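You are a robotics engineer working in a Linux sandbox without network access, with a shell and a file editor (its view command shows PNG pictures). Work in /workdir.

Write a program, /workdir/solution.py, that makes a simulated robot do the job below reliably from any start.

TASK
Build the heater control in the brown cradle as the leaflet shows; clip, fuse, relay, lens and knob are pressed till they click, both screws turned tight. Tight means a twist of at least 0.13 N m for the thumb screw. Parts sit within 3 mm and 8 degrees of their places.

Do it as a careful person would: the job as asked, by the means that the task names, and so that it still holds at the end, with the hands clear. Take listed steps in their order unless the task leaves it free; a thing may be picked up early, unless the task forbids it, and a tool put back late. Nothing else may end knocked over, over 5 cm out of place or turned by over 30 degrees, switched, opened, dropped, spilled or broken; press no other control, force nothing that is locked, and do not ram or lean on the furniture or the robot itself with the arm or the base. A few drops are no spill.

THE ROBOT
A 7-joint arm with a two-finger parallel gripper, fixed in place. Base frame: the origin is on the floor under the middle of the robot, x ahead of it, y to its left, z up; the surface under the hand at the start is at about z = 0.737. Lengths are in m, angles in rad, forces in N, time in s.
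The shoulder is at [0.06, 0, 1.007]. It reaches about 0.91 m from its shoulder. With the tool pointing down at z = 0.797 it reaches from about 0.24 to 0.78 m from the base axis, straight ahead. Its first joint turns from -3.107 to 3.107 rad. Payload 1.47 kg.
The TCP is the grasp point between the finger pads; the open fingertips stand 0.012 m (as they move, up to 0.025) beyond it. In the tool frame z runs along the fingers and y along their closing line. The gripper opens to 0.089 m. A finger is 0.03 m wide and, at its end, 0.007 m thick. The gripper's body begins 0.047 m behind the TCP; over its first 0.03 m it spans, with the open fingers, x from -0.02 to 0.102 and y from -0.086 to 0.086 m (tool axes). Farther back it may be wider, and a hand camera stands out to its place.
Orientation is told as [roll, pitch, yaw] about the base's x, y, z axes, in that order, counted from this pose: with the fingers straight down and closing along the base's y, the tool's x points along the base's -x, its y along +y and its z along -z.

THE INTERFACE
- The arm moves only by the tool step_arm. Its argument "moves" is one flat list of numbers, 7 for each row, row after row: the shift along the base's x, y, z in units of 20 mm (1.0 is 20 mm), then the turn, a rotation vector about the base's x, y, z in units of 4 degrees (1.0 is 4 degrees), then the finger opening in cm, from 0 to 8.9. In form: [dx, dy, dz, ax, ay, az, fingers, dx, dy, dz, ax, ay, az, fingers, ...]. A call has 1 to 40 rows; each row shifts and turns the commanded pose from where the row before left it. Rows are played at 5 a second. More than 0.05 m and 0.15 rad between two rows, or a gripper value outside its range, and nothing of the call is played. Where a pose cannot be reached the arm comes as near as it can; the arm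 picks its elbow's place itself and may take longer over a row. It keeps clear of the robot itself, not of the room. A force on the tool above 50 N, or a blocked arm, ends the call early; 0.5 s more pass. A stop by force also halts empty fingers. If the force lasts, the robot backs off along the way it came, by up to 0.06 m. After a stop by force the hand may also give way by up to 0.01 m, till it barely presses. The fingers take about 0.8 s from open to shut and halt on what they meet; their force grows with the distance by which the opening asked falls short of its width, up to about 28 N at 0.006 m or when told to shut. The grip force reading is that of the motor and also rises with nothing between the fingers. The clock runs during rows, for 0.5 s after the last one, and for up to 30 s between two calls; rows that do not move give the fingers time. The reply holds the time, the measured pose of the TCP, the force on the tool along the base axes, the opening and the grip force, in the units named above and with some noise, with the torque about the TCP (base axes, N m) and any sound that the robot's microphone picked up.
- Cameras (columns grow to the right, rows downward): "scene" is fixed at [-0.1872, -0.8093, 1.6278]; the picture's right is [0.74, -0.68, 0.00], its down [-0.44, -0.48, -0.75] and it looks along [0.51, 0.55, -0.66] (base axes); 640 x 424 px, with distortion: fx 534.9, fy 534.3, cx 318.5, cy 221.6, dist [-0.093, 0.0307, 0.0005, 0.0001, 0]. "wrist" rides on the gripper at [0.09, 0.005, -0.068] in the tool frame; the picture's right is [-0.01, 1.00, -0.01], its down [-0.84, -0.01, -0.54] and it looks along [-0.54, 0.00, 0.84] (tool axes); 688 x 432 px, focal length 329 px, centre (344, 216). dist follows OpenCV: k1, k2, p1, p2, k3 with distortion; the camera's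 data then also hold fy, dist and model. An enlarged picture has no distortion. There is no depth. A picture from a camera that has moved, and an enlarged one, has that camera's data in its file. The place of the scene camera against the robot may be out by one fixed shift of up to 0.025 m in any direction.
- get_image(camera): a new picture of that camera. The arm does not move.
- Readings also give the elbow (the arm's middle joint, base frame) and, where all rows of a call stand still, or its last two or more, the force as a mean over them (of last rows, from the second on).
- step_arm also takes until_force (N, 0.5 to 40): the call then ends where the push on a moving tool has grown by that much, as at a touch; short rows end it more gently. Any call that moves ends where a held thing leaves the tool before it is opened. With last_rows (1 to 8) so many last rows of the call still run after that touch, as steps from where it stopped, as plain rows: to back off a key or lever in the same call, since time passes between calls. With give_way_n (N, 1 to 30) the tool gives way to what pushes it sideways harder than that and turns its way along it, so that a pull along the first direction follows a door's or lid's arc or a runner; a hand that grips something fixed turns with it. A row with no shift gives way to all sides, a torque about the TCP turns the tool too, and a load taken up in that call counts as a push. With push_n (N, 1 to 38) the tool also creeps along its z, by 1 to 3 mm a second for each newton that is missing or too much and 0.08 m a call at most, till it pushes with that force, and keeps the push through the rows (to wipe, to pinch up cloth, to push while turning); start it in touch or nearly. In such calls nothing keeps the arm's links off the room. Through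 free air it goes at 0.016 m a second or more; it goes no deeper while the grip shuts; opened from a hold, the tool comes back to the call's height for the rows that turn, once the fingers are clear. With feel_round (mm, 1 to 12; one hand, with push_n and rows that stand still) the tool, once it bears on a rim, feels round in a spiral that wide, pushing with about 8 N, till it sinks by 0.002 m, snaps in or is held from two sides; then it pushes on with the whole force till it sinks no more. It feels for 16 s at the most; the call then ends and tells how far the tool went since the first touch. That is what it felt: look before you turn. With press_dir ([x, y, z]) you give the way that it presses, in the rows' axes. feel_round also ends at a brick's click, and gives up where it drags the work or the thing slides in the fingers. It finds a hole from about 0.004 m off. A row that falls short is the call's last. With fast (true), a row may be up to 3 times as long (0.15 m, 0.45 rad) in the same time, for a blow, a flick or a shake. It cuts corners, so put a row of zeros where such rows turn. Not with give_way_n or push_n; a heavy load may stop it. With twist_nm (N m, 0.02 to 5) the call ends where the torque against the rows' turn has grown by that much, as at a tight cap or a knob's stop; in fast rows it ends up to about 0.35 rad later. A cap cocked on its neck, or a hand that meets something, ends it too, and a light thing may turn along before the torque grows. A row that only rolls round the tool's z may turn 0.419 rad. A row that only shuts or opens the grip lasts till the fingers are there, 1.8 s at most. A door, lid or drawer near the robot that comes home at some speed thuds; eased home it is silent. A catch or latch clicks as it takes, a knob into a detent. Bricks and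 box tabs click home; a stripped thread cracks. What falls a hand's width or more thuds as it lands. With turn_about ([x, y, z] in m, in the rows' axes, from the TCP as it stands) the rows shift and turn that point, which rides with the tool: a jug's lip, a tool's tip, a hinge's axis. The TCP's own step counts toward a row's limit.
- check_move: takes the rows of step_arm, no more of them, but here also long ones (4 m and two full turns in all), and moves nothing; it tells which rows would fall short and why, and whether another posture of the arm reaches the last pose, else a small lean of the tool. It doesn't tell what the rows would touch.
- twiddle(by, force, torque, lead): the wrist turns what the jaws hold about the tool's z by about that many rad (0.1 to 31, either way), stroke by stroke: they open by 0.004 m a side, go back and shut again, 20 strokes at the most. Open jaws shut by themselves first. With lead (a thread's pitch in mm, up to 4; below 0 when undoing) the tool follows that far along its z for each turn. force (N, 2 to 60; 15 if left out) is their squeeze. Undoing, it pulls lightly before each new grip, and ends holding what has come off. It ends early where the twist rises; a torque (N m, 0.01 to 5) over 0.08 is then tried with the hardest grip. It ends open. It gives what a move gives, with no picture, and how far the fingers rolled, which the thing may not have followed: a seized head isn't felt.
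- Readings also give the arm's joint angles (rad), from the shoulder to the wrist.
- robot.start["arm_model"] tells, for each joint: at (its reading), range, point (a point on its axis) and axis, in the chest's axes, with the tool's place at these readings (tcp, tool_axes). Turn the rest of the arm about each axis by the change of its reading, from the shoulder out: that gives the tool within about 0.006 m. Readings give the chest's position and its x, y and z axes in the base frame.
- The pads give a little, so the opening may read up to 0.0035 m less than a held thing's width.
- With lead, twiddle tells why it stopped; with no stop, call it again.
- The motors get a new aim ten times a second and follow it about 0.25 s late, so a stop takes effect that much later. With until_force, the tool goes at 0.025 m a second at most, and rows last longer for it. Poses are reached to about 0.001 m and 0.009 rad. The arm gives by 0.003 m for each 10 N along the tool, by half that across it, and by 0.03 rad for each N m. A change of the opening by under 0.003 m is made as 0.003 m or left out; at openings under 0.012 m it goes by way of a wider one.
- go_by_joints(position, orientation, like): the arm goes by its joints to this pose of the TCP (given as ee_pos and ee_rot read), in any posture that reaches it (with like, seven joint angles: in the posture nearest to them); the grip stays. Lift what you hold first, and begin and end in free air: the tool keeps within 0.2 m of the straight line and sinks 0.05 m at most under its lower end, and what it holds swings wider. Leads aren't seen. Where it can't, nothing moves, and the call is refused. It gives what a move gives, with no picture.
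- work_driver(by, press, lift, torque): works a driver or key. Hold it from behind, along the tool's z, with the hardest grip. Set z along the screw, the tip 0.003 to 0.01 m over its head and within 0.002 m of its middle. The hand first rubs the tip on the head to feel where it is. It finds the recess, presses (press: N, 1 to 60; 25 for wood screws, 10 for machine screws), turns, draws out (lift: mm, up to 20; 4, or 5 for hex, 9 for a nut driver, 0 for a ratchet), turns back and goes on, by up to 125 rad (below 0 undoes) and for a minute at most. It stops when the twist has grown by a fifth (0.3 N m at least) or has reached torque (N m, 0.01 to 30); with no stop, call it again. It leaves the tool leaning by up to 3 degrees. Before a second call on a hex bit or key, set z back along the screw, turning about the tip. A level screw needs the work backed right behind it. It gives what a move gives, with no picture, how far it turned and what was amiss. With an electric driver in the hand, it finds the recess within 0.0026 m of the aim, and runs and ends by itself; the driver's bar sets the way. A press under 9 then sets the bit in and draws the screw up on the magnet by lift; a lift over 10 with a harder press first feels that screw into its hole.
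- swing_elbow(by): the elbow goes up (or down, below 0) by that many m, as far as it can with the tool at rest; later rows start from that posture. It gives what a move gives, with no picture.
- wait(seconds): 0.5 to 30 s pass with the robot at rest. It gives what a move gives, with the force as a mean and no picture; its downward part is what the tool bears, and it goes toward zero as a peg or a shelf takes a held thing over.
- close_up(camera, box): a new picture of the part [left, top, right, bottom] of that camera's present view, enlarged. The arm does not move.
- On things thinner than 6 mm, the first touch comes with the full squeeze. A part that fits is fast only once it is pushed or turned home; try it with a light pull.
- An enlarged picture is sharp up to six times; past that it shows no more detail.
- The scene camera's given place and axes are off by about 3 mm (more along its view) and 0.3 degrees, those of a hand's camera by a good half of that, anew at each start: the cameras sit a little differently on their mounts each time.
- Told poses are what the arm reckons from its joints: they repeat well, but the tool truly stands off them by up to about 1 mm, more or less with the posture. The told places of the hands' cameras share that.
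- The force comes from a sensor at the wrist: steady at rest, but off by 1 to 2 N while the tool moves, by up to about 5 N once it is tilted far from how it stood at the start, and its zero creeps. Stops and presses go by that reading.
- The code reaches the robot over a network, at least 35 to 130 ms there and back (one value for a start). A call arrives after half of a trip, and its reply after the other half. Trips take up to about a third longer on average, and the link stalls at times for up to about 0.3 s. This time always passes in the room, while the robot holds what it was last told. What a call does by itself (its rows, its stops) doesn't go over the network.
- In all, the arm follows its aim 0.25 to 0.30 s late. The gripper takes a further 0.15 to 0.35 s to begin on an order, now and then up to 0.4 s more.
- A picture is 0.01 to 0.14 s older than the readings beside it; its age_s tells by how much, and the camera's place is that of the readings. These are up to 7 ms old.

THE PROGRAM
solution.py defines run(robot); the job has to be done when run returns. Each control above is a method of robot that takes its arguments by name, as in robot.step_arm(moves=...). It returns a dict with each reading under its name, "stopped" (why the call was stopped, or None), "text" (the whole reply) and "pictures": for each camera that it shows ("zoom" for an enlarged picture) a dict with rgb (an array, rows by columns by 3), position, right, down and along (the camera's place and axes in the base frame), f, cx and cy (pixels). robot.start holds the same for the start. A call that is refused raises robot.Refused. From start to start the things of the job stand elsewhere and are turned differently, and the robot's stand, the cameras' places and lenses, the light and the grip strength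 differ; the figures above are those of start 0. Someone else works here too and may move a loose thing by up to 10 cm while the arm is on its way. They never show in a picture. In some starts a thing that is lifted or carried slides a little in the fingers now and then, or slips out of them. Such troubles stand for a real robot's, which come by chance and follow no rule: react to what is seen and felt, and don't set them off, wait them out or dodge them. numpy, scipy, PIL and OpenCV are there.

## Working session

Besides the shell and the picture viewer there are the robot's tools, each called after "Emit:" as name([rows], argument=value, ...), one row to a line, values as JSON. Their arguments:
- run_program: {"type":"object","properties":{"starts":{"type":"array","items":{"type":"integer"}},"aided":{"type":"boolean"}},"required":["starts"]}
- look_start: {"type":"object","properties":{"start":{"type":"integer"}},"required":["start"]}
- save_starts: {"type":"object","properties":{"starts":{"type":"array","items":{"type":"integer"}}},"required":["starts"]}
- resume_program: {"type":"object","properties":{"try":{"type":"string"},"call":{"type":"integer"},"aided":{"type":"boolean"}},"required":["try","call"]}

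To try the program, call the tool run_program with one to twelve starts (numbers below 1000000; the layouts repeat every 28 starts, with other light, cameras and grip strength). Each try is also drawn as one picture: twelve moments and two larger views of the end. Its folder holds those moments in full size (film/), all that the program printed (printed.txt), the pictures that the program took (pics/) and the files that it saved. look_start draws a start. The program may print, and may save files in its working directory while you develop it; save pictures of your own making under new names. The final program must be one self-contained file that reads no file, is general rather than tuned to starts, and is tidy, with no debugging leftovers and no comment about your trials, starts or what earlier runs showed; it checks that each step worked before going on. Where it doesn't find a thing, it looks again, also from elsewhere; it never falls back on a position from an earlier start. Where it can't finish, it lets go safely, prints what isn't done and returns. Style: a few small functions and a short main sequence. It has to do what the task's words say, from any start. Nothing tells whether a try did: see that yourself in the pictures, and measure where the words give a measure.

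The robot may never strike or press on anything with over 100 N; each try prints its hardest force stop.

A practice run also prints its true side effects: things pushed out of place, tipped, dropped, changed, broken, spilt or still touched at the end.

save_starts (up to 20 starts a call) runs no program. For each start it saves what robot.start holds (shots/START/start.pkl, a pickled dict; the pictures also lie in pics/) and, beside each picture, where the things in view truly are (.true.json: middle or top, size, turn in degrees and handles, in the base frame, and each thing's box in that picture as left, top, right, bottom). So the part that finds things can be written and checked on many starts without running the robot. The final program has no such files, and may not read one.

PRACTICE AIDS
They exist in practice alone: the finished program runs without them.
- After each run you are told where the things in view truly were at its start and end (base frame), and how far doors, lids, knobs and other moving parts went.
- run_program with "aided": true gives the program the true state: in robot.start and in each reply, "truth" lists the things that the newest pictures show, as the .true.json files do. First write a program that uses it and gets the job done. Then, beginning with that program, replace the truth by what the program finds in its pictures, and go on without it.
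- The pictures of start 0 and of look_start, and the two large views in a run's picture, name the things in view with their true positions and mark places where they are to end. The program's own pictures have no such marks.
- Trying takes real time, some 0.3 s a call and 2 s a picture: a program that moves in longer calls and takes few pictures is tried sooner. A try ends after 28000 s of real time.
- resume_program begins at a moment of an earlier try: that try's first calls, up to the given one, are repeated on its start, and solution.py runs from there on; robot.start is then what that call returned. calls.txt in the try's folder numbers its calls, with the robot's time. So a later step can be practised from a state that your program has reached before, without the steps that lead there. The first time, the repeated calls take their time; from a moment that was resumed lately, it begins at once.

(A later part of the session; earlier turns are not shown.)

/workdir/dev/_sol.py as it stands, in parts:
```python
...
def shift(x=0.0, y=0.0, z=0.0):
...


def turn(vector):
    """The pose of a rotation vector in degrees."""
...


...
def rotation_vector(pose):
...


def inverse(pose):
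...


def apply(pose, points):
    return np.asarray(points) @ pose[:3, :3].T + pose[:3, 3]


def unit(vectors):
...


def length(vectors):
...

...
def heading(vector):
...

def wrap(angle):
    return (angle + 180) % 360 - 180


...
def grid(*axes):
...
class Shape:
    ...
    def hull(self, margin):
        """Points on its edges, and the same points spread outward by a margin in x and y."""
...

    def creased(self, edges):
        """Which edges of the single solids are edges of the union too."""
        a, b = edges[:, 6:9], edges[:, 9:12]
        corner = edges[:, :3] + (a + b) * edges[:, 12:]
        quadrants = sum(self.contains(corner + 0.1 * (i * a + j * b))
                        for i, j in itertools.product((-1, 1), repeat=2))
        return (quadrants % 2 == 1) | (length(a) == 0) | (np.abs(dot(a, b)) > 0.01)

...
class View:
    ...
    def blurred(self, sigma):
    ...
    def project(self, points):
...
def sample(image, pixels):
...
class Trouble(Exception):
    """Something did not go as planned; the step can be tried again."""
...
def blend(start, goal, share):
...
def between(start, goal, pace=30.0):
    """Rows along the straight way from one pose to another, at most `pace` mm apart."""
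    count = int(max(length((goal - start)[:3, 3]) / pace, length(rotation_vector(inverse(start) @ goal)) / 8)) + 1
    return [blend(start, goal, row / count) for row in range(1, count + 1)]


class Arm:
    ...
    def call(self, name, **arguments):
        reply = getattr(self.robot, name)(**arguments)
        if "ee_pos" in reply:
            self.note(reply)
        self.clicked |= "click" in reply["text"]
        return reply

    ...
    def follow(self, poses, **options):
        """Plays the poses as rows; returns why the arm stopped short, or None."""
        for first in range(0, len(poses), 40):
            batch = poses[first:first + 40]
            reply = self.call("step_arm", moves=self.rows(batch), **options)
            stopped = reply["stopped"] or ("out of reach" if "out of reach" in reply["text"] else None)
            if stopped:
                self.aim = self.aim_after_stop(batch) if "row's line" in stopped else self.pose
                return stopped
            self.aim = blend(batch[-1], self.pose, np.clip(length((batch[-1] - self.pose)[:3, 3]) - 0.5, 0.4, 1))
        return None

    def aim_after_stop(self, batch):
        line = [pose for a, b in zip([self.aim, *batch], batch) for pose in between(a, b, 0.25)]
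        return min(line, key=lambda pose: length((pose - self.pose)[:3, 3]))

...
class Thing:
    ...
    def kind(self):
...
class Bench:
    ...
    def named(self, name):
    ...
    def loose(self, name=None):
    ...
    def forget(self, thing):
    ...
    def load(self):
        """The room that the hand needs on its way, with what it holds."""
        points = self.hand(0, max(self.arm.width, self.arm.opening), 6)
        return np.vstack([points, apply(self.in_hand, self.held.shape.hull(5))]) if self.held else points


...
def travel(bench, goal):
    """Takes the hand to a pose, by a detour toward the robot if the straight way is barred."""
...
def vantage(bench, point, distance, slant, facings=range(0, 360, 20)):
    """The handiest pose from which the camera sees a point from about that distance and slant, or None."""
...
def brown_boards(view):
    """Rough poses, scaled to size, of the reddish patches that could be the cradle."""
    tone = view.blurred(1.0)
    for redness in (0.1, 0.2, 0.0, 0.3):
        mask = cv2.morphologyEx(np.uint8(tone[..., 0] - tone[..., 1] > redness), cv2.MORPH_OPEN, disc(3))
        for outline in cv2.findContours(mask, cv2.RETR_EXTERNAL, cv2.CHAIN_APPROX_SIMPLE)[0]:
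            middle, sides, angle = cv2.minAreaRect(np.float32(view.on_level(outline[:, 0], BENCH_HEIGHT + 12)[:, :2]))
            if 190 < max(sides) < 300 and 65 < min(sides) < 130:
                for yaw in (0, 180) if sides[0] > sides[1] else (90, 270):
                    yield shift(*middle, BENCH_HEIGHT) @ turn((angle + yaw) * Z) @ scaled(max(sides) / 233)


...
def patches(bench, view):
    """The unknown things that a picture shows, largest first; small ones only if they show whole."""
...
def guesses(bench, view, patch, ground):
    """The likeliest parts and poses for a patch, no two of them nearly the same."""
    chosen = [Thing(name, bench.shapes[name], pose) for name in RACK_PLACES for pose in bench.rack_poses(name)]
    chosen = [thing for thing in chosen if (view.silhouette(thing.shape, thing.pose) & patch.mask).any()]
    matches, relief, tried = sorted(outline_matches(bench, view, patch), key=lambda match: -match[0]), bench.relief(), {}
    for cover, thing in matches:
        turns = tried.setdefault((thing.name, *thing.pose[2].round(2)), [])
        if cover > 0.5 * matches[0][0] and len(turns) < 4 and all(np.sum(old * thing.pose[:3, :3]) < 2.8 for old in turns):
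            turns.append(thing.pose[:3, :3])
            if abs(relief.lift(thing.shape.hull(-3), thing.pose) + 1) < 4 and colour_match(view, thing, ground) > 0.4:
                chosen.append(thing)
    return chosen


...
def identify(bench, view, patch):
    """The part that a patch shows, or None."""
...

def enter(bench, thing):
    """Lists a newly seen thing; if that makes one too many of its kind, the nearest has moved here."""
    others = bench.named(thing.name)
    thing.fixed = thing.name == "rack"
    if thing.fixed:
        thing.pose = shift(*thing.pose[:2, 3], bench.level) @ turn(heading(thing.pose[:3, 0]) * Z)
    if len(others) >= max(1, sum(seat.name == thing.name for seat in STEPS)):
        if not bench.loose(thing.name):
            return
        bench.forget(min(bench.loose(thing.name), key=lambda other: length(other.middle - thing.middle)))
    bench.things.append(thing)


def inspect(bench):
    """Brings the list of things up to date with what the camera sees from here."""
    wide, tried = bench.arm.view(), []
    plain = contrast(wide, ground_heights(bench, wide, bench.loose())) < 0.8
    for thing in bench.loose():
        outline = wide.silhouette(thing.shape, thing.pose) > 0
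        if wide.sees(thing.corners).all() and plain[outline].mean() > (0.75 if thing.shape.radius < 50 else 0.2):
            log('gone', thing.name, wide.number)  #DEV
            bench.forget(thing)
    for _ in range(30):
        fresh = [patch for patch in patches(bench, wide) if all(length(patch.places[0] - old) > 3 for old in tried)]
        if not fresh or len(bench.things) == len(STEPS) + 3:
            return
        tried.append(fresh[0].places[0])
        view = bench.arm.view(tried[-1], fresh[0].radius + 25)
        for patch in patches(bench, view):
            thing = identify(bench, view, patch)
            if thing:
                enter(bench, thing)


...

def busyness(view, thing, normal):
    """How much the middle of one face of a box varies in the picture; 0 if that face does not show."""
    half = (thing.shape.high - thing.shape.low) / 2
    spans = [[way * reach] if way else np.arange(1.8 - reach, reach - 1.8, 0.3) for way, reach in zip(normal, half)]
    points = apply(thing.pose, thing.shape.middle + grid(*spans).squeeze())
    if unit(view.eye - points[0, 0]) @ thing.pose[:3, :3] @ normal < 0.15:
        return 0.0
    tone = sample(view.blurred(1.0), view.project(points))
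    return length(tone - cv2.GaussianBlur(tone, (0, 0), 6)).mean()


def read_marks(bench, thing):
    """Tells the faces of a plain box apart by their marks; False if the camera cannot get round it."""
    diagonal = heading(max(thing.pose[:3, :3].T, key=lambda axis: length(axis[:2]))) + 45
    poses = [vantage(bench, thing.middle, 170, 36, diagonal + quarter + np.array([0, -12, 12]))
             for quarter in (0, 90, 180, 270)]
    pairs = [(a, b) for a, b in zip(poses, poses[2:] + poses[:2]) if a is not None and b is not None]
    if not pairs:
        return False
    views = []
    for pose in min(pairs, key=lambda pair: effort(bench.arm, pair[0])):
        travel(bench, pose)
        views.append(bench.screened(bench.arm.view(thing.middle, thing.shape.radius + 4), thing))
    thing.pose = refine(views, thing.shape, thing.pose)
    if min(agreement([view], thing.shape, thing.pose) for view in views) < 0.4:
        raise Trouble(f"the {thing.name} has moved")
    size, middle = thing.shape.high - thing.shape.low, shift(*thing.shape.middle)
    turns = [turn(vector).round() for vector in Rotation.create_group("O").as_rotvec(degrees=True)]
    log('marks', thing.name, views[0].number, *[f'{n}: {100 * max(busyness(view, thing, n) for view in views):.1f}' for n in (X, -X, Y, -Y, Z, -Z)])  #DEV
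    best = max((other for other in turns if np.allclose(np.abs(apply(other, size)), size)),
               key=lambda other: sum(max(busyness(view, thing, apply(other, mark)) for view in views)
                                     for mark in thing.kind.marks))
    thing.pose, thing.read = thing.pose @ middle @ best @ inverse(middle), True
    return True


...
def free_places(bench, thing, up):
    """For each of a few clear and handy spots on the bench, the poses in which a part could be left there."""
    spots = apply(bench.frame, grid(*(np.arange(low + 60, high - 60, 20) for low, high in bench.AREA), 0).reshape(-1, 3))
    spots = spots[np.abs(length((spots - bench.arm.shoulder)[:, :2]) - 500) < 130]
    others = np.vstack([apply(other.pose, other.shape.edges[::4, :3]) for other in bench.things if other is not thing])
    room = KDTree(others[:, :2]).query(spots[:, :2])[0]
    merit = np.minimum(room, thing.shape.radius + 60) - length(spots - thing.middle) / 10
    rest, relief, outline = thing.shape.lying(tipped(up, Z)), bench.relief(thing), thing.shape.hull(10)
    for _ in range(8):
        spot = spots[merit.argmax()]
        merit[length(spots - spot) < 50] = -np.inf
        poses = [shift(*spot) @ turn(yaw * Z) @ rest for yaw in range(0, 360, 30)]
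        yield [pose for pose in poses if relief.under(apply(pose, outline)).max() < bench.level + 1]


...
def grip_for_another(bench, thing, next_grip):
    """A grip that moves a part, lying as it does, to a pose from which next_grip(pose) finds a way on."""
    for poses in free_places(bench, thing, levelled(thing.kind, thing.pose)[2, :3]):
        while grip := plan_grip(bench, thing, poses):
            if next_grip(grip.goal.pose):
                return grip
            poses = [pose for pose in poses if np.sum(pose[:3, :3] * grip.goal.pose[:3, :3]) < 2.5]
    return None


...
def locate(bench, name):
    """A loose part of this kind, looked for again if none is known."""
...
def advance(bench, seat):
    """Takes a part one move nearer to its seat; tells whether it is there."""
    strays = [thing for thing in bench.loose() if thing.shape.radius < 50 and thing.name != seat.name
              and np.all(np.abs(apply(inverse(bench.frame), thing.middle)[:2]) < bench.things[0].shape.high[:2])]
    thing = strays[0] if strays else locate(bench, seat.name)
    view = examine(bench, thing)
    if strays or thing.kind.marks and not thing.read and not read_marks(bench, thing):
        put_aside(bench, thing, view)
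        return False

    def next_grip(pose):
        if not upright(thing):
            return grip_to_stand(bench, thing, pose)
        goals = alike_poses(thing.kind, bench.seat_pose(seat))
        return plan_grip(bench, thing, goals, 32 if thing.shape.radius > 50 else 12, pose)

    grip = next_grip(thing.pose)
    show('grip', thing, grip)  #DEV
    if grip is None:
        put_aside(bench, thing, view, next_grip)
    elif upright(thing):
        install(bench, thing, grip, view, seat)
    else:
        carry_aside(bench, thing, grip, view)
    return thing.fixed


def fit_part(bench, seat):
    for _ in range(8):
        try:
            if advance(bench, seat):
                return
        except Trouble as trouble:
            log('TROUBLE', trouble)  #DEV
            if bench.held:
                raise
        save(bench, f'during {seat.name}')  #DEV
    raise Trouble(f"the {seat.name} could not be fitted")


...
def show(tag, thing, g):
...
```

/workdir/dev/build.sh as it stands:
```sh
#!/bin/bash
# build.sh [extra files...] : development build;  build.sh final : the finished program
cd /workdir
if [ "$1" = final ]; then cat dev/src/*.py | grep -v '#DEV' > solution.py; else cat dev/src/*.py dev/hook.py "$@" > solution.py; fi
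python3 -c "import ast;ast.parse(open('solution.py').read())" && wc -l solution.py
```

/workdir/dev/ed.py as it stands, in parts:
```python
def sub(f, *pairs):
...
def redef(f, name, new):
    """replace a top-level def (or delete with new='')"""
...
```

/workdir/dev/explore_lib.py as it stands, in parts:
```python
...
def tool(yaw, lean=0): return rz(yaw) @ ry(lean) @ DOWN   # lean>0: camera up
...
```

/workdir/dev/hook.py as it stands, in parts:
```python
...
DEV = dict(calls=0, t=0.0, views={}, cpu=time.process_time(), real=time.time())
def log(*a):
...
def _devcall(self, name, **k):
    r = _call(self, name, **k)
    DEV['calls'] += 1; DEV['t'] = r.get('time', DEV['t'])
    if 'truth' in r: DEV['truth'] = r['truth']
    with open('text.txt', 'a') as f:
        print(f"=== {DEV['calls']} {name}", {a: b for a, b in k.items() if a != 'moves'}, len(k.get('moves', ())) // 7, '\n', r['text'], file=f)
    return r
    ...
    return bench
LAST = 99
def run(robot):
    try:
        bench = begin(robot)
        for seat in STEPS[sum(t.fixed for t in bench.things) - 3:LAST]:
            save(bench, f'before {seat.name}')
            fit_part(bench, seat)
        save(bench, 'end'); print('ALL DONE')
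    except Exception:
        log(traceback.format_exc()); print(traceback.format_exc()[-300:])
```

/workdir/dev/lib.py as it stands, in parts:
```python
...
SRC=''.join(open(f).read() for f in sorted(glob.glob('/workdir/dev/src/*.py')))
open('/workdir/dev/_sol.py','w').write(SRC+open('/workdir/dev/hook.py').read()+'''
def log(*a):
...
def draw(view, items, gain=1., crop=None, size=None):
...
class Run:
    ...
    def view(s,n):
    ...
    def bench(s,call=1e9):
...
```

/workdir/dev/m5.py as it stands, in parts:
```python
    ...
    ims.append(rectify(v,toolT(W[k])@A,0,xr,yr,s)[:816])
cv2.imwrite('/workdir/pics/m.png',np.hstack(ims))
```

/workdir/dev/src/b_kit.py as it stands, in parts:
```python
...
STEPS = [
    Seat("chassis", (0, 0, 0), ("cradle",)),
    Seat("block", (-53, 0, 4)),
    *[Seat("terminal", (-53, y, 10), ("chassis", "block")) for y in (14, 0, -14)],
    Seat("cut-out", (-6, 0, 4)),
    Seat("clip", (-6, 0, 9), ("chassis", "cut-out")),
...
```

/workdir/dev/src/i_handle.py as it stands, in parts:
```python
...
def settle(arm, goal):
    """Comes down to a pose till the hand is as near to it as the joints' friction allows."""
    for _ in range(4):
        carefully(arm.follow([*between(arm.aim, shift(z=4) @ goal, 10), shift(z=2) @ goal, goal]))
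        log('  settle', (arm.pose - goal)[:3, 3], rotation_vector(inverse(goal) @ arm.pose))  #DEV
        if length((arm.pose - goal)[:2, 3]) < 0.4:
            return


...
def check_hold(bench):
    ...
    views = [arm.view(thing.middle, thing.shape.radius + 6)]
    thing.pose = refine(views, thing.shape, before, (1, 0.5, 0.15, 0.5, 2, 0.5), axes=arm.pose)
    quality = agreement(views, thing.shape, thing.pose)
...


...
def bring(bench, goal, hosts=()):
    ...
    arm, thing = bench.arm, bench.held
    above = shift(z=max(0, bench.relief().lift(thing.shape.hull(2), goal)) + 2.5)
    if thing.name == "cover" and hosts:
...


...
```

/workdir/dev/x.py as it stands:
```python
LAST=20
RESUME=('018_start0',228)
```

Emit:
resume_program(try="018_start0", call=228)

```text
start 0: the program ran to its end; ended at 1126 s after 428 calls; force stops 0; side effects: none; picture: runs/019_start0/film.png
truly, at the start (base frame, m): grey chassis middle [0.594, 0.215, 0.755], turned 2.0 degrees; ceramic terminal block middle [0.528, 0.296, 0.743], turned 50.0 degrees; brass terminal middle [0.305, -0.435, 0.748], turned -151.0 degrees; brass terminal middle [0.354, 0.001, 0.748], turned 111.0 degrees; brass terminal middle [0.509, -0.196, 0.741], turned 174.0 degrees; bimetal cut-out middle [0.416, 0.068, 0.746], turned -142.0 degrees; yellow capacitor middle [0.404, 0.164, 0.746], turned -98.0 degrees; cord grommet middle [0.426, 0.311, 0.746], turned -35.0 degrees; cord grommet middle [0.643, 0.006, 0.746], turned 21.0 degrees; neon lamp middle [0.259, -0.347, 0.75], turned -47.0 degrees; white cam spindle middle [0.367, 0.075, 0.763], turned -58.0 degrees; green reset plunger middle [0.395, -0.341, 0.766], turned -94.0 degrees; cream cover middle [0.6, -0.2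, 0.751], turned 90.0 degrees; copper saddle clip middle [0.331, -0.146, 0.743], turned 158.0 degrees; red fuse carrier middle [0.31, 0.038, 0.742], turned -134.0 degrees; blue relay middle [0.581, 0.011, 0.746], turned -11.0 degrees
truly, at the end (base frame, m): grey chassis middle [0.466, -0.097, 0.761], turned -94.0 degrees; ceramic terminal block middle [0.469, -0.044, 0.754], turned 86.0 degrees; brass terminal middle [0.469, -0.044, 0.764], turned 176.0 degrees; brass terminal middle [0.484, -0.045, 0.764], turned 177.0 degrees; brass terminal middle [0.455, -0.043, 0.764], turned -4.0 degrees; bimetal cut-out middle [0.467, -0.091, 0.756], turned -93.0 degrees; yellow capacitor middle [0.404, 0.164, 0.746], turned -98.0 degrees; cord grommet middle [0.426, 0.311, 0.746], turned -35.0 degrees; cord grommet middle [0.643, 0.006, 0.746], turned 21.0 degrees; neon lamp middle [0.259, -0.347, 0.75], turned -47.0 degrees; white cam spindle middle [0.367, 0.075, 0.763], turned -58.0 degrees; green reset plunger middle [0.395, -0.341, 0.766], turned -94.0 degrees; cream cover middle [0.6, -0.2, 0.751], turned 90.0 degrees; copper saddle clip middle [0.466, -0.091, 0.76], turned 86.0 degrees; red fuse carrier middle [0.31, 0.038, 0.742], turned -134.0 degrees; blue relay middle [0.581, 0.011, 0.746], turned -11.0 degrees
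Traceback (most recent call last):
  File "solution.py", line 1736, in run
    fit_part(bench, seat)
    ~~~~~~~~^^^^^^^^^^^^^
  File "solution.py", line 1654, in fit_part
    raise Trouble(f"the {seat.name} could not be fitted")
<run_path>.Trouble: the clip could not be fitted
```

```bash
cd /workdir && dev/lg 019_start0 0 'SAVE|identify|settle'; grep -hEv '^(===| time|ee_|ft_|wrist_|grip_|finger_|joint|elbow|chest|mean|stopped in row)' runs/019_start*/text.txt | sed 's/[0-9.-]//g' | sort | uniq -c | sort -rn | cut -c1-200 | head
```

```text
230 grip clip merit .83 w 13.4 mid [-. . 19.] | f/l [-118. .] lift .0 gap 8 tw -101 | f/l [-184. .] lift .0 gap 8 tw -9
232 take clip 232 [.76 .89] foot -.0 [. . 1.]
235 shut 13.4 13.43 [.03 -.29 .29] [.19 .03 .15] [.1 -.6 .5]
238 hold clip 238 .88 [-.5 -.54 -.01] [-.47 -.24 -.05] 13.4
239 host chassis 239 .89 [.26 .45 -.2] [.07 .03 .01]
239 host cut-out 239 .72 [-.74 .61 -.2] [.07 .03 -.6]
241 down 0 False [.02 -.11 1.57] [-3.1 -.2 7.]
249 touch [.13 .4 2.06]
250 press 14 False [.03 .4 1.56] [-.14 -.28 -.] [-2. -.5 11.8]
251 press 22 False [-.27 .2 1.36] [-.28 -.67 -.] [-3.3 -.3 20.8]
252 press 30 False [-1.07 .4 .16] [-.26 -1.07 -.] [-3.1 .8 28.9]
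253 press 38 False [-1.27 .5 .16] [-.47 -1.57 -.01] [-2.4 -.4 37.3]
254 TROUBLE the clip does not click
256 TROUBLE the clip is not where it was
323 TROUBLE no clip is to be seen
389 TROUBLE no clip is to be seen
455 TROUBLE no clip is to be seen
521 TROUBLE no clip is to be seen
588 TROUBLE no clip is to be seen
656 TROUBLE no clip is to be seen
656 Traceback (most recent call last):
    180  taken
     42   times; it has an f, cx and cy of its own
      3 out of reach, approached as far as the arm can: row 
      1 heard: snap
```

```bash
cd /workdir/dev && python3 - <<'E'
from ed import *
sub('d_arm','''self.clicked |= "click" in reply["text"]''','''self.clicked |= "click" in reply["text"] or "snap" in reply["text"]''')
sub('j_main','''            if bench.held:
                raise
''','''            DEV['troubles'] = DEV.get('troubles', 0) + 1  #DEV
            if bench.held or DEV['troubles'] >= PATIENCE:
                raise
''')
sub('/workdir/dev/hook.py','LAST = 99','LAST = 99; PATIENCE = 1',"print(traceback.format_exc()[-300:])","print(traceback.format_exc().splitlines()[-1])",
"    if 'truth' in r:","    if 'heard' in r['text']: log('   HEARD', r['text'].split('heard')[1].split('\\n')[0])\n    if 'truth' in r:")
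E
cd ..; dev/build.sh dev/x.py
```

```text
1743 solution.py
```

Emit:
resume_program(try="018_start0", call=228)

```text
start 0: the program ran to its end; ended at 417 s after 38 calls; force stops 0; side effects: hc clip is still touched; picture: runs/020_start0/film.png
truly, at the start (base frame, m): grey chassis middle [0.594, 0.215, 0.755], turned 2.0 degrees; ceramic terminal block middle [0.528, 0.296, 0.743], turned 50.0 degrees; brass terminal middle [0.305, -0.435, 0.748], turned -151.0 degrees; brass terminal middle [0.354, 0.001, 0.748], turned 111.0 degrees; brass terminal middle [0.509, -0.196, 0.741], turned 174.0 degrees; bimetal cut-out middle [0.416, 0.068, 0.746], turned -142.0 degrees; yellow capacitor middle [0.404, 0.164, 0.746], turned -98.0 degrees; cord grommet middle [0.426, 0.311, 0.746], turned -35.0 degrees; cord grommet middle [0.643, 0.006, 0.746], turned 21.0 degrees; neon lamp middle [0.259, -0.347, 0.75], turned -47.0 degrees; white cam spindle middle [0.367, 0.075, 0.763], turned -58.0 degrees; green reset plunger middle [0.395, -0.341, 0.766], turned -94.0 degrees; cream cover middle [0.6, -0.2, 0.751], turned 90.0 degrees; copper saddle clip middle [0.331, -0.146, 0.743], turned 158.0 degrees; red fuse carrier middle [0.31, 0.038, 0.742], turned -134.0 degrees; blue relay middle [0.581, 0.011, 0.746], turned -11.0 degrees
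truly, at the end (base frame, m): grey chassis middle [0.466, -0.097, 0.761], turned -94.0 degrees; ceramic terminal block middle [0.469, -0.044, 0.754], turned 86.0 degrees; brass terminal middle [0.469, -0.044, 0.764], turned 176.0 degrees; brass terminal middle [0.483, -0.045, 0.764], turned 176.0 degrees; brass terminal middle [0.455, -0.043, 0.764], turned -4.0 degrees; bimetal cut-out middle [0.466, -0.094, 0.756], turned -94.0 degrees; yellow capacitor middle [0.404, 0.164, 0.746], turned -98.0 degrees; cord grommet middle [0.426, 0.311, 0.746], turned -35.0 degrees; neon lamp middle [0.259, -0.347, 0.75], turned -47.0 degrees; white cam spindle middle [0.367, 0.075, 0.763], turned -58.0 degrees; green reset plunger middle [0.395, -0.341, 0.766], turned -94.0 degrees; cream cover middle [0.6, -0.2, 0.751], turned 90.0 degrees; copper saddle clip middle [0.47, -0.096, 0.769], turned 87.0 degrees; red fuse carrier middle [0.31, 0.038, 0.742], turned -134.0 degrees; thumb screw middle [0.555, -0.366, 0.746], turned 88.0 degrees; thumb screw middle [0.525, -0.271, 0.746], turned -82.0 degrees
<run_path>.Trouble: the clip does not go in
```

```bash
cd /workdir && dev/lg 020_start0 248 'SAVE|identify|settle'
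```

```text
248 down 2 True [3.76 2.18 6.18] [.3 -2.2 1.]
250 down 3 True [4.34 1.66 5.68] [.1 -1.9 .9]
252 down 4 True [4.44 -.11 5.78] [-.4 -.9 1.4]
254 down 5 True [4.35 3.2 5.88] [-.3 -1.6 .7]
256 down 6 True [3.36 2.15 7.18] [-.3 -3.3 1.7]
258 down 7 True [4.5 .43 5.78] [-.7 -2.1 3.2]
260 down 8 True [3.86 3.54 6.48] [-.3 -3.2 1.5]
262 down 9 True [4.14 -.61 5.88] [.1 -2.1 1.8]
264 down 10 True [4.45 2.46 5.68] [-.6 -.8 1.4]
266 down 11 True [3.46 2.28 7.28] [-.1 -1.6 1.]
266 TROUBLE the clip does not go in
266 Traceback (most recent call last):
```

```bash
cd /workdir && dev/lg 020_start0 228 'SAVE' | head -16; cat > dev/sv.py <<'E'
"""sv.py RUN call[:name,name] ... : montage of the program's pictures with the known things drawn"""
from lib import *
r=Run(sys.argv[1]); ims=[]
for a in sys.argv[2:]:
    n,_,names=a.partition(':'); n=int(n); v=r.view(n); b=r.bench(n)
    im=draw(v,[(t.shape,t.pose) for t in b.things if t.name in names.split(',')])
    cv2.putText(im,str(n),(5,20),0,.6,(0,255,255),2); ims.append(im)
while len(ims)%2 and len(ims)>1: ims.append(0*ims[0])
h,w=ims[0].shape[:2]; ims=[cv2.resize(i,(w,h)) for i in ims]
cv2.imwrite('/workdir/pics/m.png',ims[0] if len(ims)==1 else np.vstack([np.hstack(ims[i:i+2]) for i in range(0,len(ims),2)]))
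E
cd dev; python3 sv.py 020_start0 238 239:chassis,cut-out
```

```text
230 identify 230 222 clip [-. -. 1.] -0 [.85 .77 .87 .99] clip [. . 1.] -0 [.84 .74 .87 .99]
230 grip clip merit .83 w 13.4 mid [. . 19.] | f/l [-120. .] lift .0 gap 8 tw -100 | f/l [-184. -.] lift .0 gap 8 tw -9
232 take clip 232 [.76 .94] foot -.0 [-. -. 1.]
235 shut 13.4 13.43 [.65 -.07 -.3] [-.24 .02 .15] [. -.6 .]
238 hold clip 238 .91 [-.3 .11 .03] [.5 2.4 .27] 13.4
239 host chassis 239 .87 [.23 .56 -.35] [.07 .04 -.01]
239 host cut-out 239 .79 [.76 1.6 -.35] [.07 .04 .58]
240 settle [.86 -4.68 2.97] [-.16 .45 .6]
241 settle [1.06 -4.58 2.87] [-.27 .45 .54]
242 settle [1.26 -4.48 2.87] [-.45 .34 .31]
243 settle [1.36 -4.38 2.77] [-.34 .34 .31]
244 down 0 True [4.37 2.05 5.48] [-1.8 -2.9 2.1]
246 down 1 True [4.12 2.23 6.08] [-.2 -2. .8]
248 down 2 True [3.76 2.18 6.18] [.3 -2.2 1.]
250 down 3 True [4.34 1.66 5.68] [.1 -1.9 .9]
252 down 4 True [4.44 -.11 5.78] [-.4 -.9 1.4]
```

View /workdir/pics/m.png

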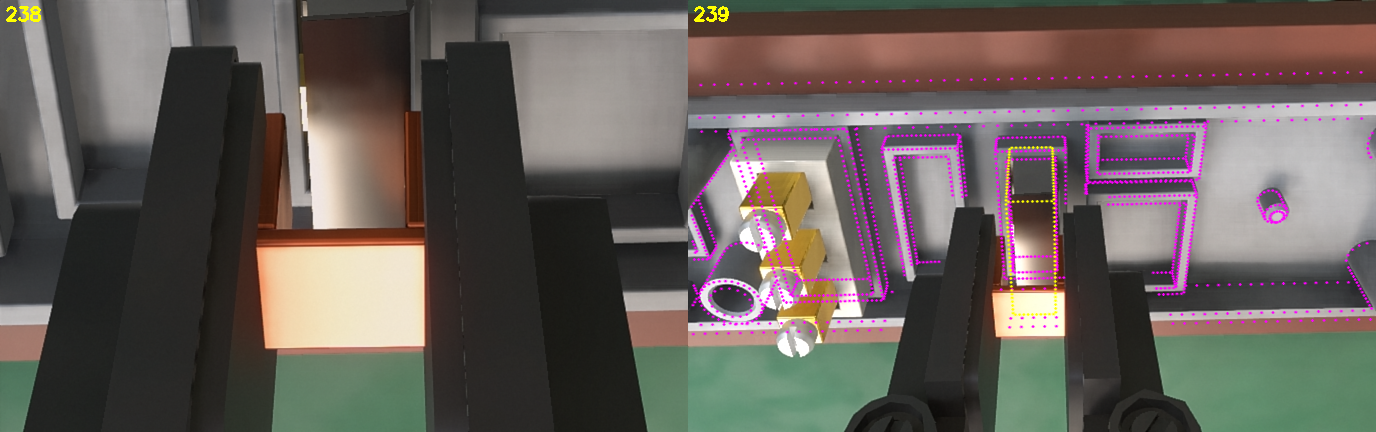

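```bash
cd /workdir && cat > dev/tx <<'E'
#!/bin/bash
awk -v a=$2 -v b=$3 '/^=== /{n=$2; if(n>=a&&n<=b) printf "\n"} n>=a&&n<=b && !/chest|joints allow|^elbow|wrist_torque/ {printf "%s ", $0}' /workdir/runs/$1/text.txt | sed -E 's/ee_//g; s/joint angles/q/; s/ft_force/F/; s/grip_width/w/; s/finger_force/ff/; s/, / /g; s/step_arm//; s/; the commanded pose now.*//' | cut -c1-${4:-330}; echo
E
chmod +x dev/tx; dev/tx 020_start0 236 245; dev/tx 019_start0 237 241
```

```text
=== 236  {} 5   time: 371.1 pos: [0.4809 -0.3454 0.7877] rot: [-0.004 0.0 -2.084] F: [0.0 -0.7 -0.1] w: 0.0134 ff: 28.3 q: [-0.7 0.492 0.014 1.927 -0.012 0.726 -1.737] 
=== 237  {} 13   time: 374.4 pos: [0.4664 -0.0914 0.7898] rot: [0.007 0.0 3.077] F: [-4.6 -1.0 11.8] w: 0.0134 ff: 28.0 q: [-0.216 0.152 -0.003 2.443 -0.012 0.546 -0.143] 
=== 238 close_up {'camera': 'wrist' 'box': [258.7903093254862 241.27917312468796 407.1118016423783 334.4112729515737]} 0   4.64 times; it has an f cx and cy of its own 
=== 239 close_up {'camera': 'wrist' 'box': [161.16429599560178 147.25953986261496 506.7551090659901 364.25842248820766]} 0   1.99 times; it has an f cx and cy of its own 
=== 240  {} 3   time: 375.9 pos: [0.4693 -0.0971 0.7828] rot: [0.011 -0.033 3.081] F: [-5.2 -7.4 15.6] w: 0.0134 ff: 27.5 q: [-0.216 0.195 -0.01 2.4 -0.026 0.578 -0.145] 
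=== 241  {} 3   time: 377.1 pos: [0.4695 -0.097 0.7827] rot: [0.013 -0.033 3.082] F: [-6.1 -13.3 20.9] w: 0.0134 ff: 28.2 q: [-0.213 0.197 -0.012 2.4 -0.03 0.578 -0.143] 
=== 242  {} 3   time: 378.3 pos: [0.4697 -0.0969 0.7827] rot: [0.016 -0.035 3.086] F: [-7.5 -20.2 25.8] w: 0.0134 ff: 27.3 q: [-0.209 0.199 -0.014 2.396 -0.037 0.579 -0.138] 
=== 243  {} 3   time: 379.5 pos: [0.4698 -0.0968 0.7826] rot: [0.014 -0.035 3.086] F: [-6.3 -26.6 28.0] w: 0.0134 ff: 28.3 q: [-0.209 0.197 -0.014 2.398 -0.033 0.578 -0.14] 
=== 244  {'until_force': 10} 6   time: 381.2 pos: [0.4701 -0.0968 0.7828] rot: [0.012 -0.037 3.086] F: [-1.8 -2.9 2.1] w: 0.0134 ff: 28.1 q: [-0.213 0.197 -0.012 2.396 -0.03 0.581 -0.145] stopped in row 6: the force on the tool changed by as much as was asked
=== 245  {} 3   time: 382.4 pos: [0.4699 -0.0944 0.7866] rot: [0.011 -0.04 3.093] F: [-0.4 -4.7 3.6] w: 0.0134 ff: 28.2 q: [-0.211 0.188 -0.009 2.393 -0.028 0.597 -0.148] 


=== 237  {} 13   time: 374.5 pos: [0.4661 -0.0912 0.7857] rot: [0.0 -0.003 3.077] F: [-0.2 -0.7 -0.1] w: 0.0134 ff: 28.2 q: [-0.218 0.162 -0.002 2.442 0.0 0.539 -0.155] 
=== 238 close_up {'camera': 'wrist' 'box': [259.3542807269926 241.62754995902833 406.6910656686409 334.141345154947]} 0   4.67 times; it has an f cx and cy of its own 
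=== 239 close_up {'camera': 'wrist' 'box': [157.47435032808633 149.88342353281672 512.2783237443894 372.6673138174721]} 0   1.94 times; it has an f cx and cy of its own 
=== 240  {} 3   time: 376.0 pos: [0.4674 -0.0917 0.7805] rot: [-0.007 0.002 3.061] F: [-0.4 -0.8 0.1] w: 0.0134 ff: 27.6 q: [-0.222 0.18 -0.002 2.442 0.014 0.52 -0.154] 
=== 241  {'until_force': 10} 3   time: 377.2 pos: [0.4674 -0.0918 0.7796] rot: [-0.007 0.002 3.061] F: [-3.1 -0.2 7.0] w: 0.0134 ff: 27.7 q: [-0.222 0.183 -0.002 2.442 0.014 0.517 -0.155] 
```

```bash
cd /workdir/dev && python3 - <<'E'
from ed import *
sub('a_geometry','''    def creased(self''','''    def room(self, margin):
        """Points on the faces of the box round it, with a margin in x and y."""
        low, high = self.low - margin * (X + Y), self.high + margin * (X + Y)
        points = grid(*(np.linspace(a, b, int((b - a) / 2) + 2) for a, b in zip(low, high)))
        return points[((points == low) | (points == high)).any(-1)]

    def creased(self''')
sub('e_bench','self.held.shape.hull(5)','self.held.shape.room(5)')
sub('h_grip','thing.shape.hull(10)','thing.shape.room(10)')
sub('i_handle','thing.shape.hull(2), goal','thing.shape.room(2), goal','''shift(z=2) @ goal, goal]))
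''','''shift(z=2) @ goal, goal], until_force=6))
''','between(arm.aim, shift(z=4) @ goal, 10)','between(arm.aim, shift(z=4) @ goal, 5)',
'(1, 0.5, 0.15, 0.5, 2, 0.5), axes','(1, 0.5, 0.05, 0.15, 0.2, 0.3), axes')
sub('d_arm','''            self.aim = blend(batch[-1], self.pose, np.clip(length((batch[-1] - self.pose)[:3, 3]) - 0.5, 0.4, 1))
''','''            self.aim = self.aim_at_rest(batch[-1])
''','''    def aim_after_stop''','''    def aim_at_rest(self, asked):
        """The robot's own aim is not told; while nothing pushes the tool, it lies near the tool."""
        miss = length((asked - self.pose)[:3, 3])
        return blend(asked, self.pose, np.clip(miss - 0.5, 0.4, 1)) if length(self.force) < 6 else asked

    def aim_after_stop''')
E
cd ..; dev/build.sh dev/x.py
```

```text
1754 solution.py
```

Emit:
resume_program(try="018_start0", call=228)

```text
start 0: the program ran to its end; ended at 488 s after 82 calls; force stops 0; side effects: none; picture: runs/021_start0/film.png
truly, at the start (base frame, m): grey chassis middle [0.594, 0.215, 0.755], turned 2.0 degrees; ceramic terminal block middle [0.528, 0.296, 0.743], turned 50.0 degrees; brass terminal middle [0.305, -0.435, 0.748], turned -151.0 degrees; brass terminal middle [0.354, 0.001, 0.748], turned 111.0 degrees; brass terminal middle [0.509, -0.196, 0.741], turned 174.0 degrees; bimetal cut-out middle [0.416, 0.068, 0.746], turned -142.0 degrees; yellow capacitor middle [0.404, 0.164, 0.746], turned -98.0 degrees; cord grommet middle [0.426, 0.311, 0.746], turned -35.0 degrees; cord grommet middle [0.643, 0.006, 0.746], turned 21.0 degrees; neon lamp middle [0.259, -0.347, 0.75], turned -47.0 degrees; white cam spindle middle [0.367, 0.075, 0.763], turned -58.0 degrees; green reset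 plunger middle [0.395, -0.341, 0.766], turned -94.0 degrees; cream cover middle [0.6, -0.2, 0.751], turned 90.0 degrees; copper saddle clip middle [0.331, -0.146, 0.743], turned 158.0 degrees; red fuse carrier middle [0.31, 0.038, 0.742], turned -134.0 degrees; blue relay middle [0.581, 0.011, 0.746], turned -11.0 degrees
truly, at the end (base frame, m): grey chassis middle [0.467, -0.098, 0.761], turned -94.0 degrees; ceramic terminal block middle [0.471, -0.045, 0.754], turned 86.0 degrees; brass terminal middle [0.47, -0.044, 0.764], turned 176.0 degrees; brass terminal middle [0.485, -0.046, 0.764], turned 176.0 degrees; bimetal cut-out middle [0.468, -0.092, 0.756], turned -94.0 degrees; yellow capacitor middle [0.482, -0.117, 0.757], turned -94.0 degrees; cord grommet middle [0.426, 0.311, 0.746], turned -35.0 degrees; cord grommet middle [0.643, 0.006, 0.746], turned 21.0 degrees; neon lamp middle [0.259, -0.347, 0.75], turned -47.0 degrees; white cam spindle middle [0.367, 0.075, 0.763], turned -58.0 degrees; green reset plunger middle [0.395, -0.341, 0.766], turned -94.0 degrees; cream cover middle [0.6, -0.2, 0.751], turned 90.0 degrees; copper saddle clip middle [0.467, -0.092, 0.76], turned 87.0 degrees; red fuse carrier middle [0.31, 0.038, 0.742], turned -134.0 degrees; blue relay middle [0.594, 0.124, 0.749], turned -90.0 degrees; thumb screw middle [0.555, -0.366, 0.746], turned 88.0 degrees
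<run_path>.Trouble: the relay is not where it was
```

```bash
cd /workdir && dev/lg 021_start0 238 'SAVE|identify|settle'
```

```text
238 hold clip 238 .92 [-.4 -.15 .01] [-.01 .04 -.13] 13.4
239 host chassis 239 .87 [.15 .35 -.15] [.06 .07 -.03]
239 host cut-out 239 .84 [-.2 .64 -.15] [.06 .07 .18]
242 down 0 False [.16 .32 1.31] [-2.8 -.1 6.9]
247 touch [.82 -.52 2.01]
248 press 14 False [.92 -.72 1.51] [.04 -.23 .] [-2.4 -.5 13.6]
249 press 22 False [.92 -.62 1.31] [-.13 -.28 -.06] [-2.7 -.2 20.8]
250 HEARD : snap
250 press 30 True [.22 -.42 .01] [-.16 -.79 -.06] [-2. .7 27.1]
252 seat clip 252 .82 [-.14 -.96 -.25] [-.63 -.49 .17]
254 grip capacitor merit .77 w 8.1 mid [3. . 25.8] | f/l [-98. .] lift .0 gap 8 tw -57 | f/l [-94. .] lift 4.8 gap 8 tw -102
256 take capacitor 256 [.94 .89] foot -.0 [. -. 1.]
259 shut 8.0 8.08 [.43 .22 -.28] [-.09 .14 -.21] [.2 -.5 .3]
262 hold capacitor 262 .81 [.13 .14 .] [.01 -.01 -.04] 8.0
263 host chassis 263 .89 [.07 -.41 -.08] [-.03 .11 .02]
268 down 0 True [.27 1.41 3.37] [. -.5 .]
270 down 1 False [.08 .7 .19] [-.5 -.6 2.7]
273 seat capacitor 273 .93 [.33 .93 .35] [-.19 -.28 -.55]
279 marks relay 277 [1. . .]: .8 [-1. -. -.]: .0 [. 1. .]: 1.1 [-. -1. -.]: 1.0 [. . 1.]: 15.1 [-. -. -1.]: 1.3
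279 grip relay NONE
279 aside relay merit .86 w 24.2 mid [. -. 20.6] | f/l [-191. .] lift .0 gap 8 tw 12 | f/l [-240. -.] lift .0 gap 8 tw 68
281 take relay 281 [.92 .93] foot .01 [-1. . -.]
284 shut 24.3 24.23 [-.16 -.47 -.29] [-.12 -.21 -.02] [. -.4 .2]
287 hold relay 287 .87 [.43 .48 .01] [.02 .07 -.03] 24.3
292 down 0 True [-.1 .44 .17] [. -.5 .4]
296 grip relay merit .68 w 24.2 mid [-4.1 . 21.5] | f/l [-60. -10.] lift .0 gap 8 tw -93 | f/l [-90. 61.] lift .5 gap 8 tw -145
298 take relay 298 [.94 .94] foot -.01 [-1. -. -.]
301 shut 24.0 24.23 [.16 .27 -.1] [-.08 .13 .23] [-.1 -.4 .3]
304 hold relay 304 .86 [-.32 .34 .01] [.01 .05 -.01] 24.0
306 down 0 True [.03 -.55 .01] [. -.2 .8]
310 TROUBLE the relay is not where it was
310 Traceback (most recent call last):
```

```bash
cd /workdir && dev/lg 021_start0 306 'SAVE|settle'; dev/tx 021_start0 267 270; cd dev; python3 sv.py 021_start0 304 310:relay 262 263:chassis
```

```text
306 down 0 True [.03 -.55 .01] [. -.2 .8]
310 identify 310 713 relay [. . 1.] 0 [.79 .95 .99 .95]
310 TROUBLE the relay is not where it was
310 Traceback (most recent call last):

=== 267  {'until_force': 6} 3   time: 416.1 pos: [0.4804 -0.1196 0.7885] rot: [-0.007 0.002 -1.634] F: [0.0 -0.5 -0.2] w: 0.008 ff: 27.4 q: [-0.19 0.211 -0.086 2.361 0.033 0.576 -1.81] 
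=== 268  {'until_force': 10} 6   time: 418.2 pos: [0.4817 -0.1199 0.7849] rot: [0.0 -0.004 -1.634] F: [0.0 -0.5 0.0] w: 0.008 ff: 28.2 q: [-0.188 0.222 -0.086 2.365 0.03 0.555 -1.805] stopped in row 6: the force on the tool changed by as much as was asked
=== 269  {} 3   time: 419.4 pos: [0.4808 -0.1199 0.7869] rot: [0.001 -0.004 -1.634] F: [0.0 -0.5 0.1] w: 0.008 ff: 28.1 q: [-0.188 0.213 -0.086 2.368 0.028 0.559 -1.805] 
=== 270  {'until_force': 10} 5   time: 421.0 pos: [0.4809 -0.1198 0.7817] rot: [0.002 0.0 -1.639] F: [-0.5 -0.6 2.7] w: 0.008 ff: 28.0 q: [-0.192 0.229 -0.084 2.368 0.037 0.545 -1.808] 
```

View /workdir/pics/m.png

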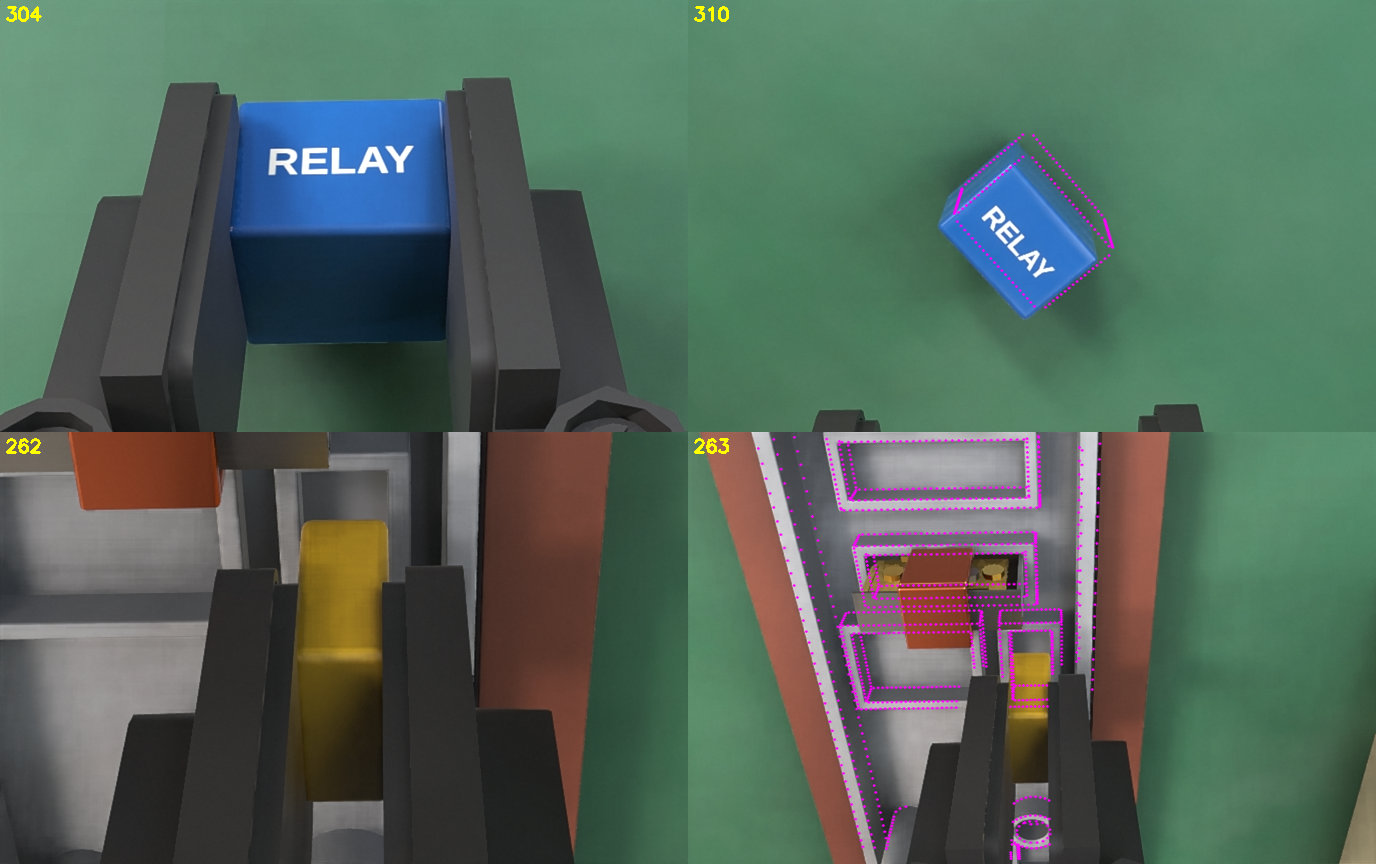

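```bash
cd /workdir/dev && python3 - <<'E'
from ed import *
redef('g_search','examine','''
def box_poses(thing):
    """All the poses in which a plain box would fill the same room."""
    size, middle = thing.shape.high - thing.shape.low, shift(*thing.shape.middle)
    turns = [turn(vector).round() for vector in Rotation.create_group("O").as_rotvec(degrees=True)]
    return [thing.pose @ middle @ other @ inverse(middle) for other in turns
            if np.allclose(np.abs(apply(other, size)), size)]


def examine(bench, thing):
    """Looks at a loose part from near by; returns the part as it is now, and the picture."""
    arm = bench.arm
    pose = vantage(bench, thing.middle, 170 + thing.shape.radius, 14)
    if pose is None:
        raise Trouble(f"the {thing.name} is out of sight")
    travel(bench, pose)
    view = arm.view(thing.middle, thing.shape.radius + 22)
    bench.forget(thing)
    seen = [other for other in enter_all(bench, view) if other.name == thing.name]
    if not seen:
        raise Trouble(f"the {thing.name} is not where it was")
    same = min(seen, key=lambda other: length(other.middle - thing.middle))
    if thing.read and length(same.middle - thing.middle) < 10:
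        same.pose = min(box_poses(same), key=lambda pose: angle(pose, thing.pose))
        same.read = angle(same.pose, thing.pose) < 25
    return same, view
''')
redef('g_search','enter','''
def enter(bench, thing):
    """Lists a newly seen thing; if that makes one too many of its kind, the nearest has moved here."""
    others = bench.named(thing.name)
    thing.fixed = thing.name == "rack"
    if thing.fixed:
        thing.pose = shift(*thing.pose[:2, 3], bench.level) @ turn(heading(thing.pose[:3, 0]) * Z)
    if len(others) >= max(1, sum(seat.name == thing.name for seat in STEPS)):
        if not bench.loose(thing.name):
            return
        bench.forget(min(bench.loose(thing.name), key=lambda other: length(other.middle - thing.middle)))
    bench.things.append(thing)


def enter_all(bench, view):
    """Lists and returns the parts that a picture shows and that were not known."""
    known = list(bench.things)
    for patch in patches(bench, view):
        thing = identify(bench, view, patch)
        if thing:
            enter(bench, thing)
    return [thing for thing in bench.things if thing not in known]
''')
sub('g_search','''        view = bench.arm.view(tried[-1], fresh[0].radius + 25)
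        for patch in patches(bench, view):
            thing = identify(bench, view, patch)
            if thing:
                enter(bench, thing)
''','''        enter_all(bench, bench.arm.view(tried[-1], fresh[0].radius + 25))
''','''    size, middle = thing.shape.high - thing.shape.low, shift(*thing.shape.middle)
    turns = [turn(vector).round() for vector in Rotation.create_group("O").as_rotvec(degrees=True)]
    log(''','''    log(''','''    best = max((other for other in turns if np.allclose(np.abs(apply(other, size)), size)),
               key=lambda other: sum(max(busyness(view, thing, apply(other, mark)) for view in views)
                                     for mark in thing.kind.marks))
    thing.pose, thing.read = thing.pose @ middle @ best @ inverse(middle), True
''','''    thing.pose = max(box_poses(thing), key=lambda pose: sum(
        max(busyness(view, thing.shape, pose, mark) for view in views) for mark in thing.kind.marks))
    thing.read = True
''','busyness(view, thing, n)','busyness(view, thing.shape, thing.pose, n)',
'''all(np.sum(old * thing.pose[:3, :3]) < 2.8 for old in turns):
            turns.append(thing.pose[:3, :3])''','''all(angle(old, thing.pose) > 25 for old in turns):
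            turns.append(thing.pose)''')
redef('g_search','busyness','''
def busyness(view, shape, pose, normal):
    """How much the middle of one face of a box varies in the picture; 0 if that face does not show."""
    half = (shape.high - shape.low) / 2
    spans = [[way * reach] if way else np.arange(1.8 - reach, reach - 1.8, 0.3) for way, reach in zip(normal, half)]
    points = apply(pose, shape.middle + grid(*spans).squeeze())
    if unit(view.eye - points[0, 0]) @ pose[:3, :3] @ normal < 0.15:
        return 0.0
    tone = sample(view.blurred(1.0), view.project(points))
    return length(tone - cv2.GaussianBlur(tone, (0, 0), 6)).mean()
''')
sub('a_geometry','''def apply(pose''','''def angle(a, b):
    """How far two poses are turned against each other."""
    return np.degrees(np.arccos(np.clip((np.sum(a[:3, :3] * b[:3, :3]) - 1) / 2, -1, 1)))


def apply(pose''','''def wrap(angle):
    return (angle + 180)''','''def wrap(degrees):
    return (degrees + 180)''')
sub('f_setup','middle, sides, angle =','middle, sides, slant =','(angle + yaw)','(slant + yaw)')
sub('d_arm','length(rotation_vector(inverse(start) @ goal)) / 8','angle(start, goal) / 8')
sub('h_grip','np.sum(pose[:3, :3] * grip.goal.pose[:3, :3]) < 2.5','angle(pose, grip.goal.pose) > 40')
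sub('j_main','''    thing = strays[0] if strays else locate(bench, seat.name)
    view = examine(bench, thing)
''','''    thing, view = examine(bench, strays[0] if strays else locate(bench, seat.name))
''')
E
cd ..; grep SAVE runs/021_start0/log.txt | tail -1;  printf "PATIENCE=2\nRESUME=('021_start0',308)\n" > dev/x.py; dev/build.sh dev/x.py
```

```text
[308 t484 c7 r90] SAVE during relay
1766 solution.py
```

Emit:
resume_program(try="021_start0", call=308)

```text
start 0: the program ran to its end; ended at 683 s after 128 calls; force stops 0; side effects: hc grommet0 is still touched; picture: runs/022_start0/film.png
truly, at the start (base frame, m): grey chassis middle [0.594, 0.215, 0.755], turned 2.0 degrees; ceramic terminal block middle [0.528, 0.296, 0.743], turned 50.0 degrees; brass terminal middle [0.305, -0.435, 0.748], turned -151.0 degrees; brass terminal middle [0.354, 0.001, 0.748], turned 111.0 degrees; brass terminal middle [0.509, -0.196, 0.741], turned 174.0 degrees; bimetal cut-out middle [0.416, 0.068, 0.746], turned -142.0 degrees; yellow capacitor middle [0.404, 0.164, 0.746], turned -98.0 degrees; cord grommet middle [0.426, 0.311, 0.746], turned -35.0 degrees; cord grommet middle [0.643, 0.006, 0.746], turned 21.0 degrees; neon lamp middle [0.259, -0.347, 0.75], turned -47.0 degrees; white cam spindle middle [0.367, 0.075, 0.763], turned -58.0 degrees; green reset plunger middle [0.395, -0.341, 0.766], turned -94.0 degrees; cream cover middle [0.6, -0.2, 0.751], turned 90.0 degrees; copper saddle clip middle [0.331, -0.146, 0.743], turned 158.0 degrees; red fuse carrier middle [0.31, 0.038, 0.742], turned -134.0 degrees; blue relay middle [0.581, 0.011, 0.746], turned -11.0 degrees
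truly, at the end (base frame, m): grey chassis middle [0.467, -0.097, 0.761], turned -94.0 degrees; ceramic terminal block middle [0.47, -0.044, 0.754], turned 86.0 degrees; brass terminal middle [0.47, -0.044, 0.764], turned 176.0 degrees; brass terminal middle [0.485, -0.045, 0.764], turned 176.0 degrees; brass terminal middle [0.457, -0.043, 0.764], turned -4.0 degrees; bimetal cut-out middle [0.468, -0.091, 0.756], turned -94.0 degrees; yellow capacitor middle [0.482, -0.115, 0.757], turned -94.0 degrees; cord grommet middle [0.462, -0.189, 0.759], turned -94.0 degrees; cord grommet middle [0.473, -0.005, 0.758], turned 86.0 degrees; neon lamp middle [0.259, -0.347, 0.75], turned -47.0 degrees; white cam spindle middle [0.367, 0.075, 0.763], turned -58.0 degrees; green reset plunger middle [0.395, -0.341, 0.766], turned -94.0 degrees; cream cover middle [0.6, -0.2, 0.751], turned 90.0 degrees; copper saddle clip middle [0.467, -0.091, 0.76], turned 87.0 degrees; red fuse carrier middle [0.469, -0.069, 0.758], turned 86.0 degrees; blue relay middle [0.457, -0.114, 0.759], turned -94.0 degrees
<run_path>.Trouble: the grommet does not go in
```

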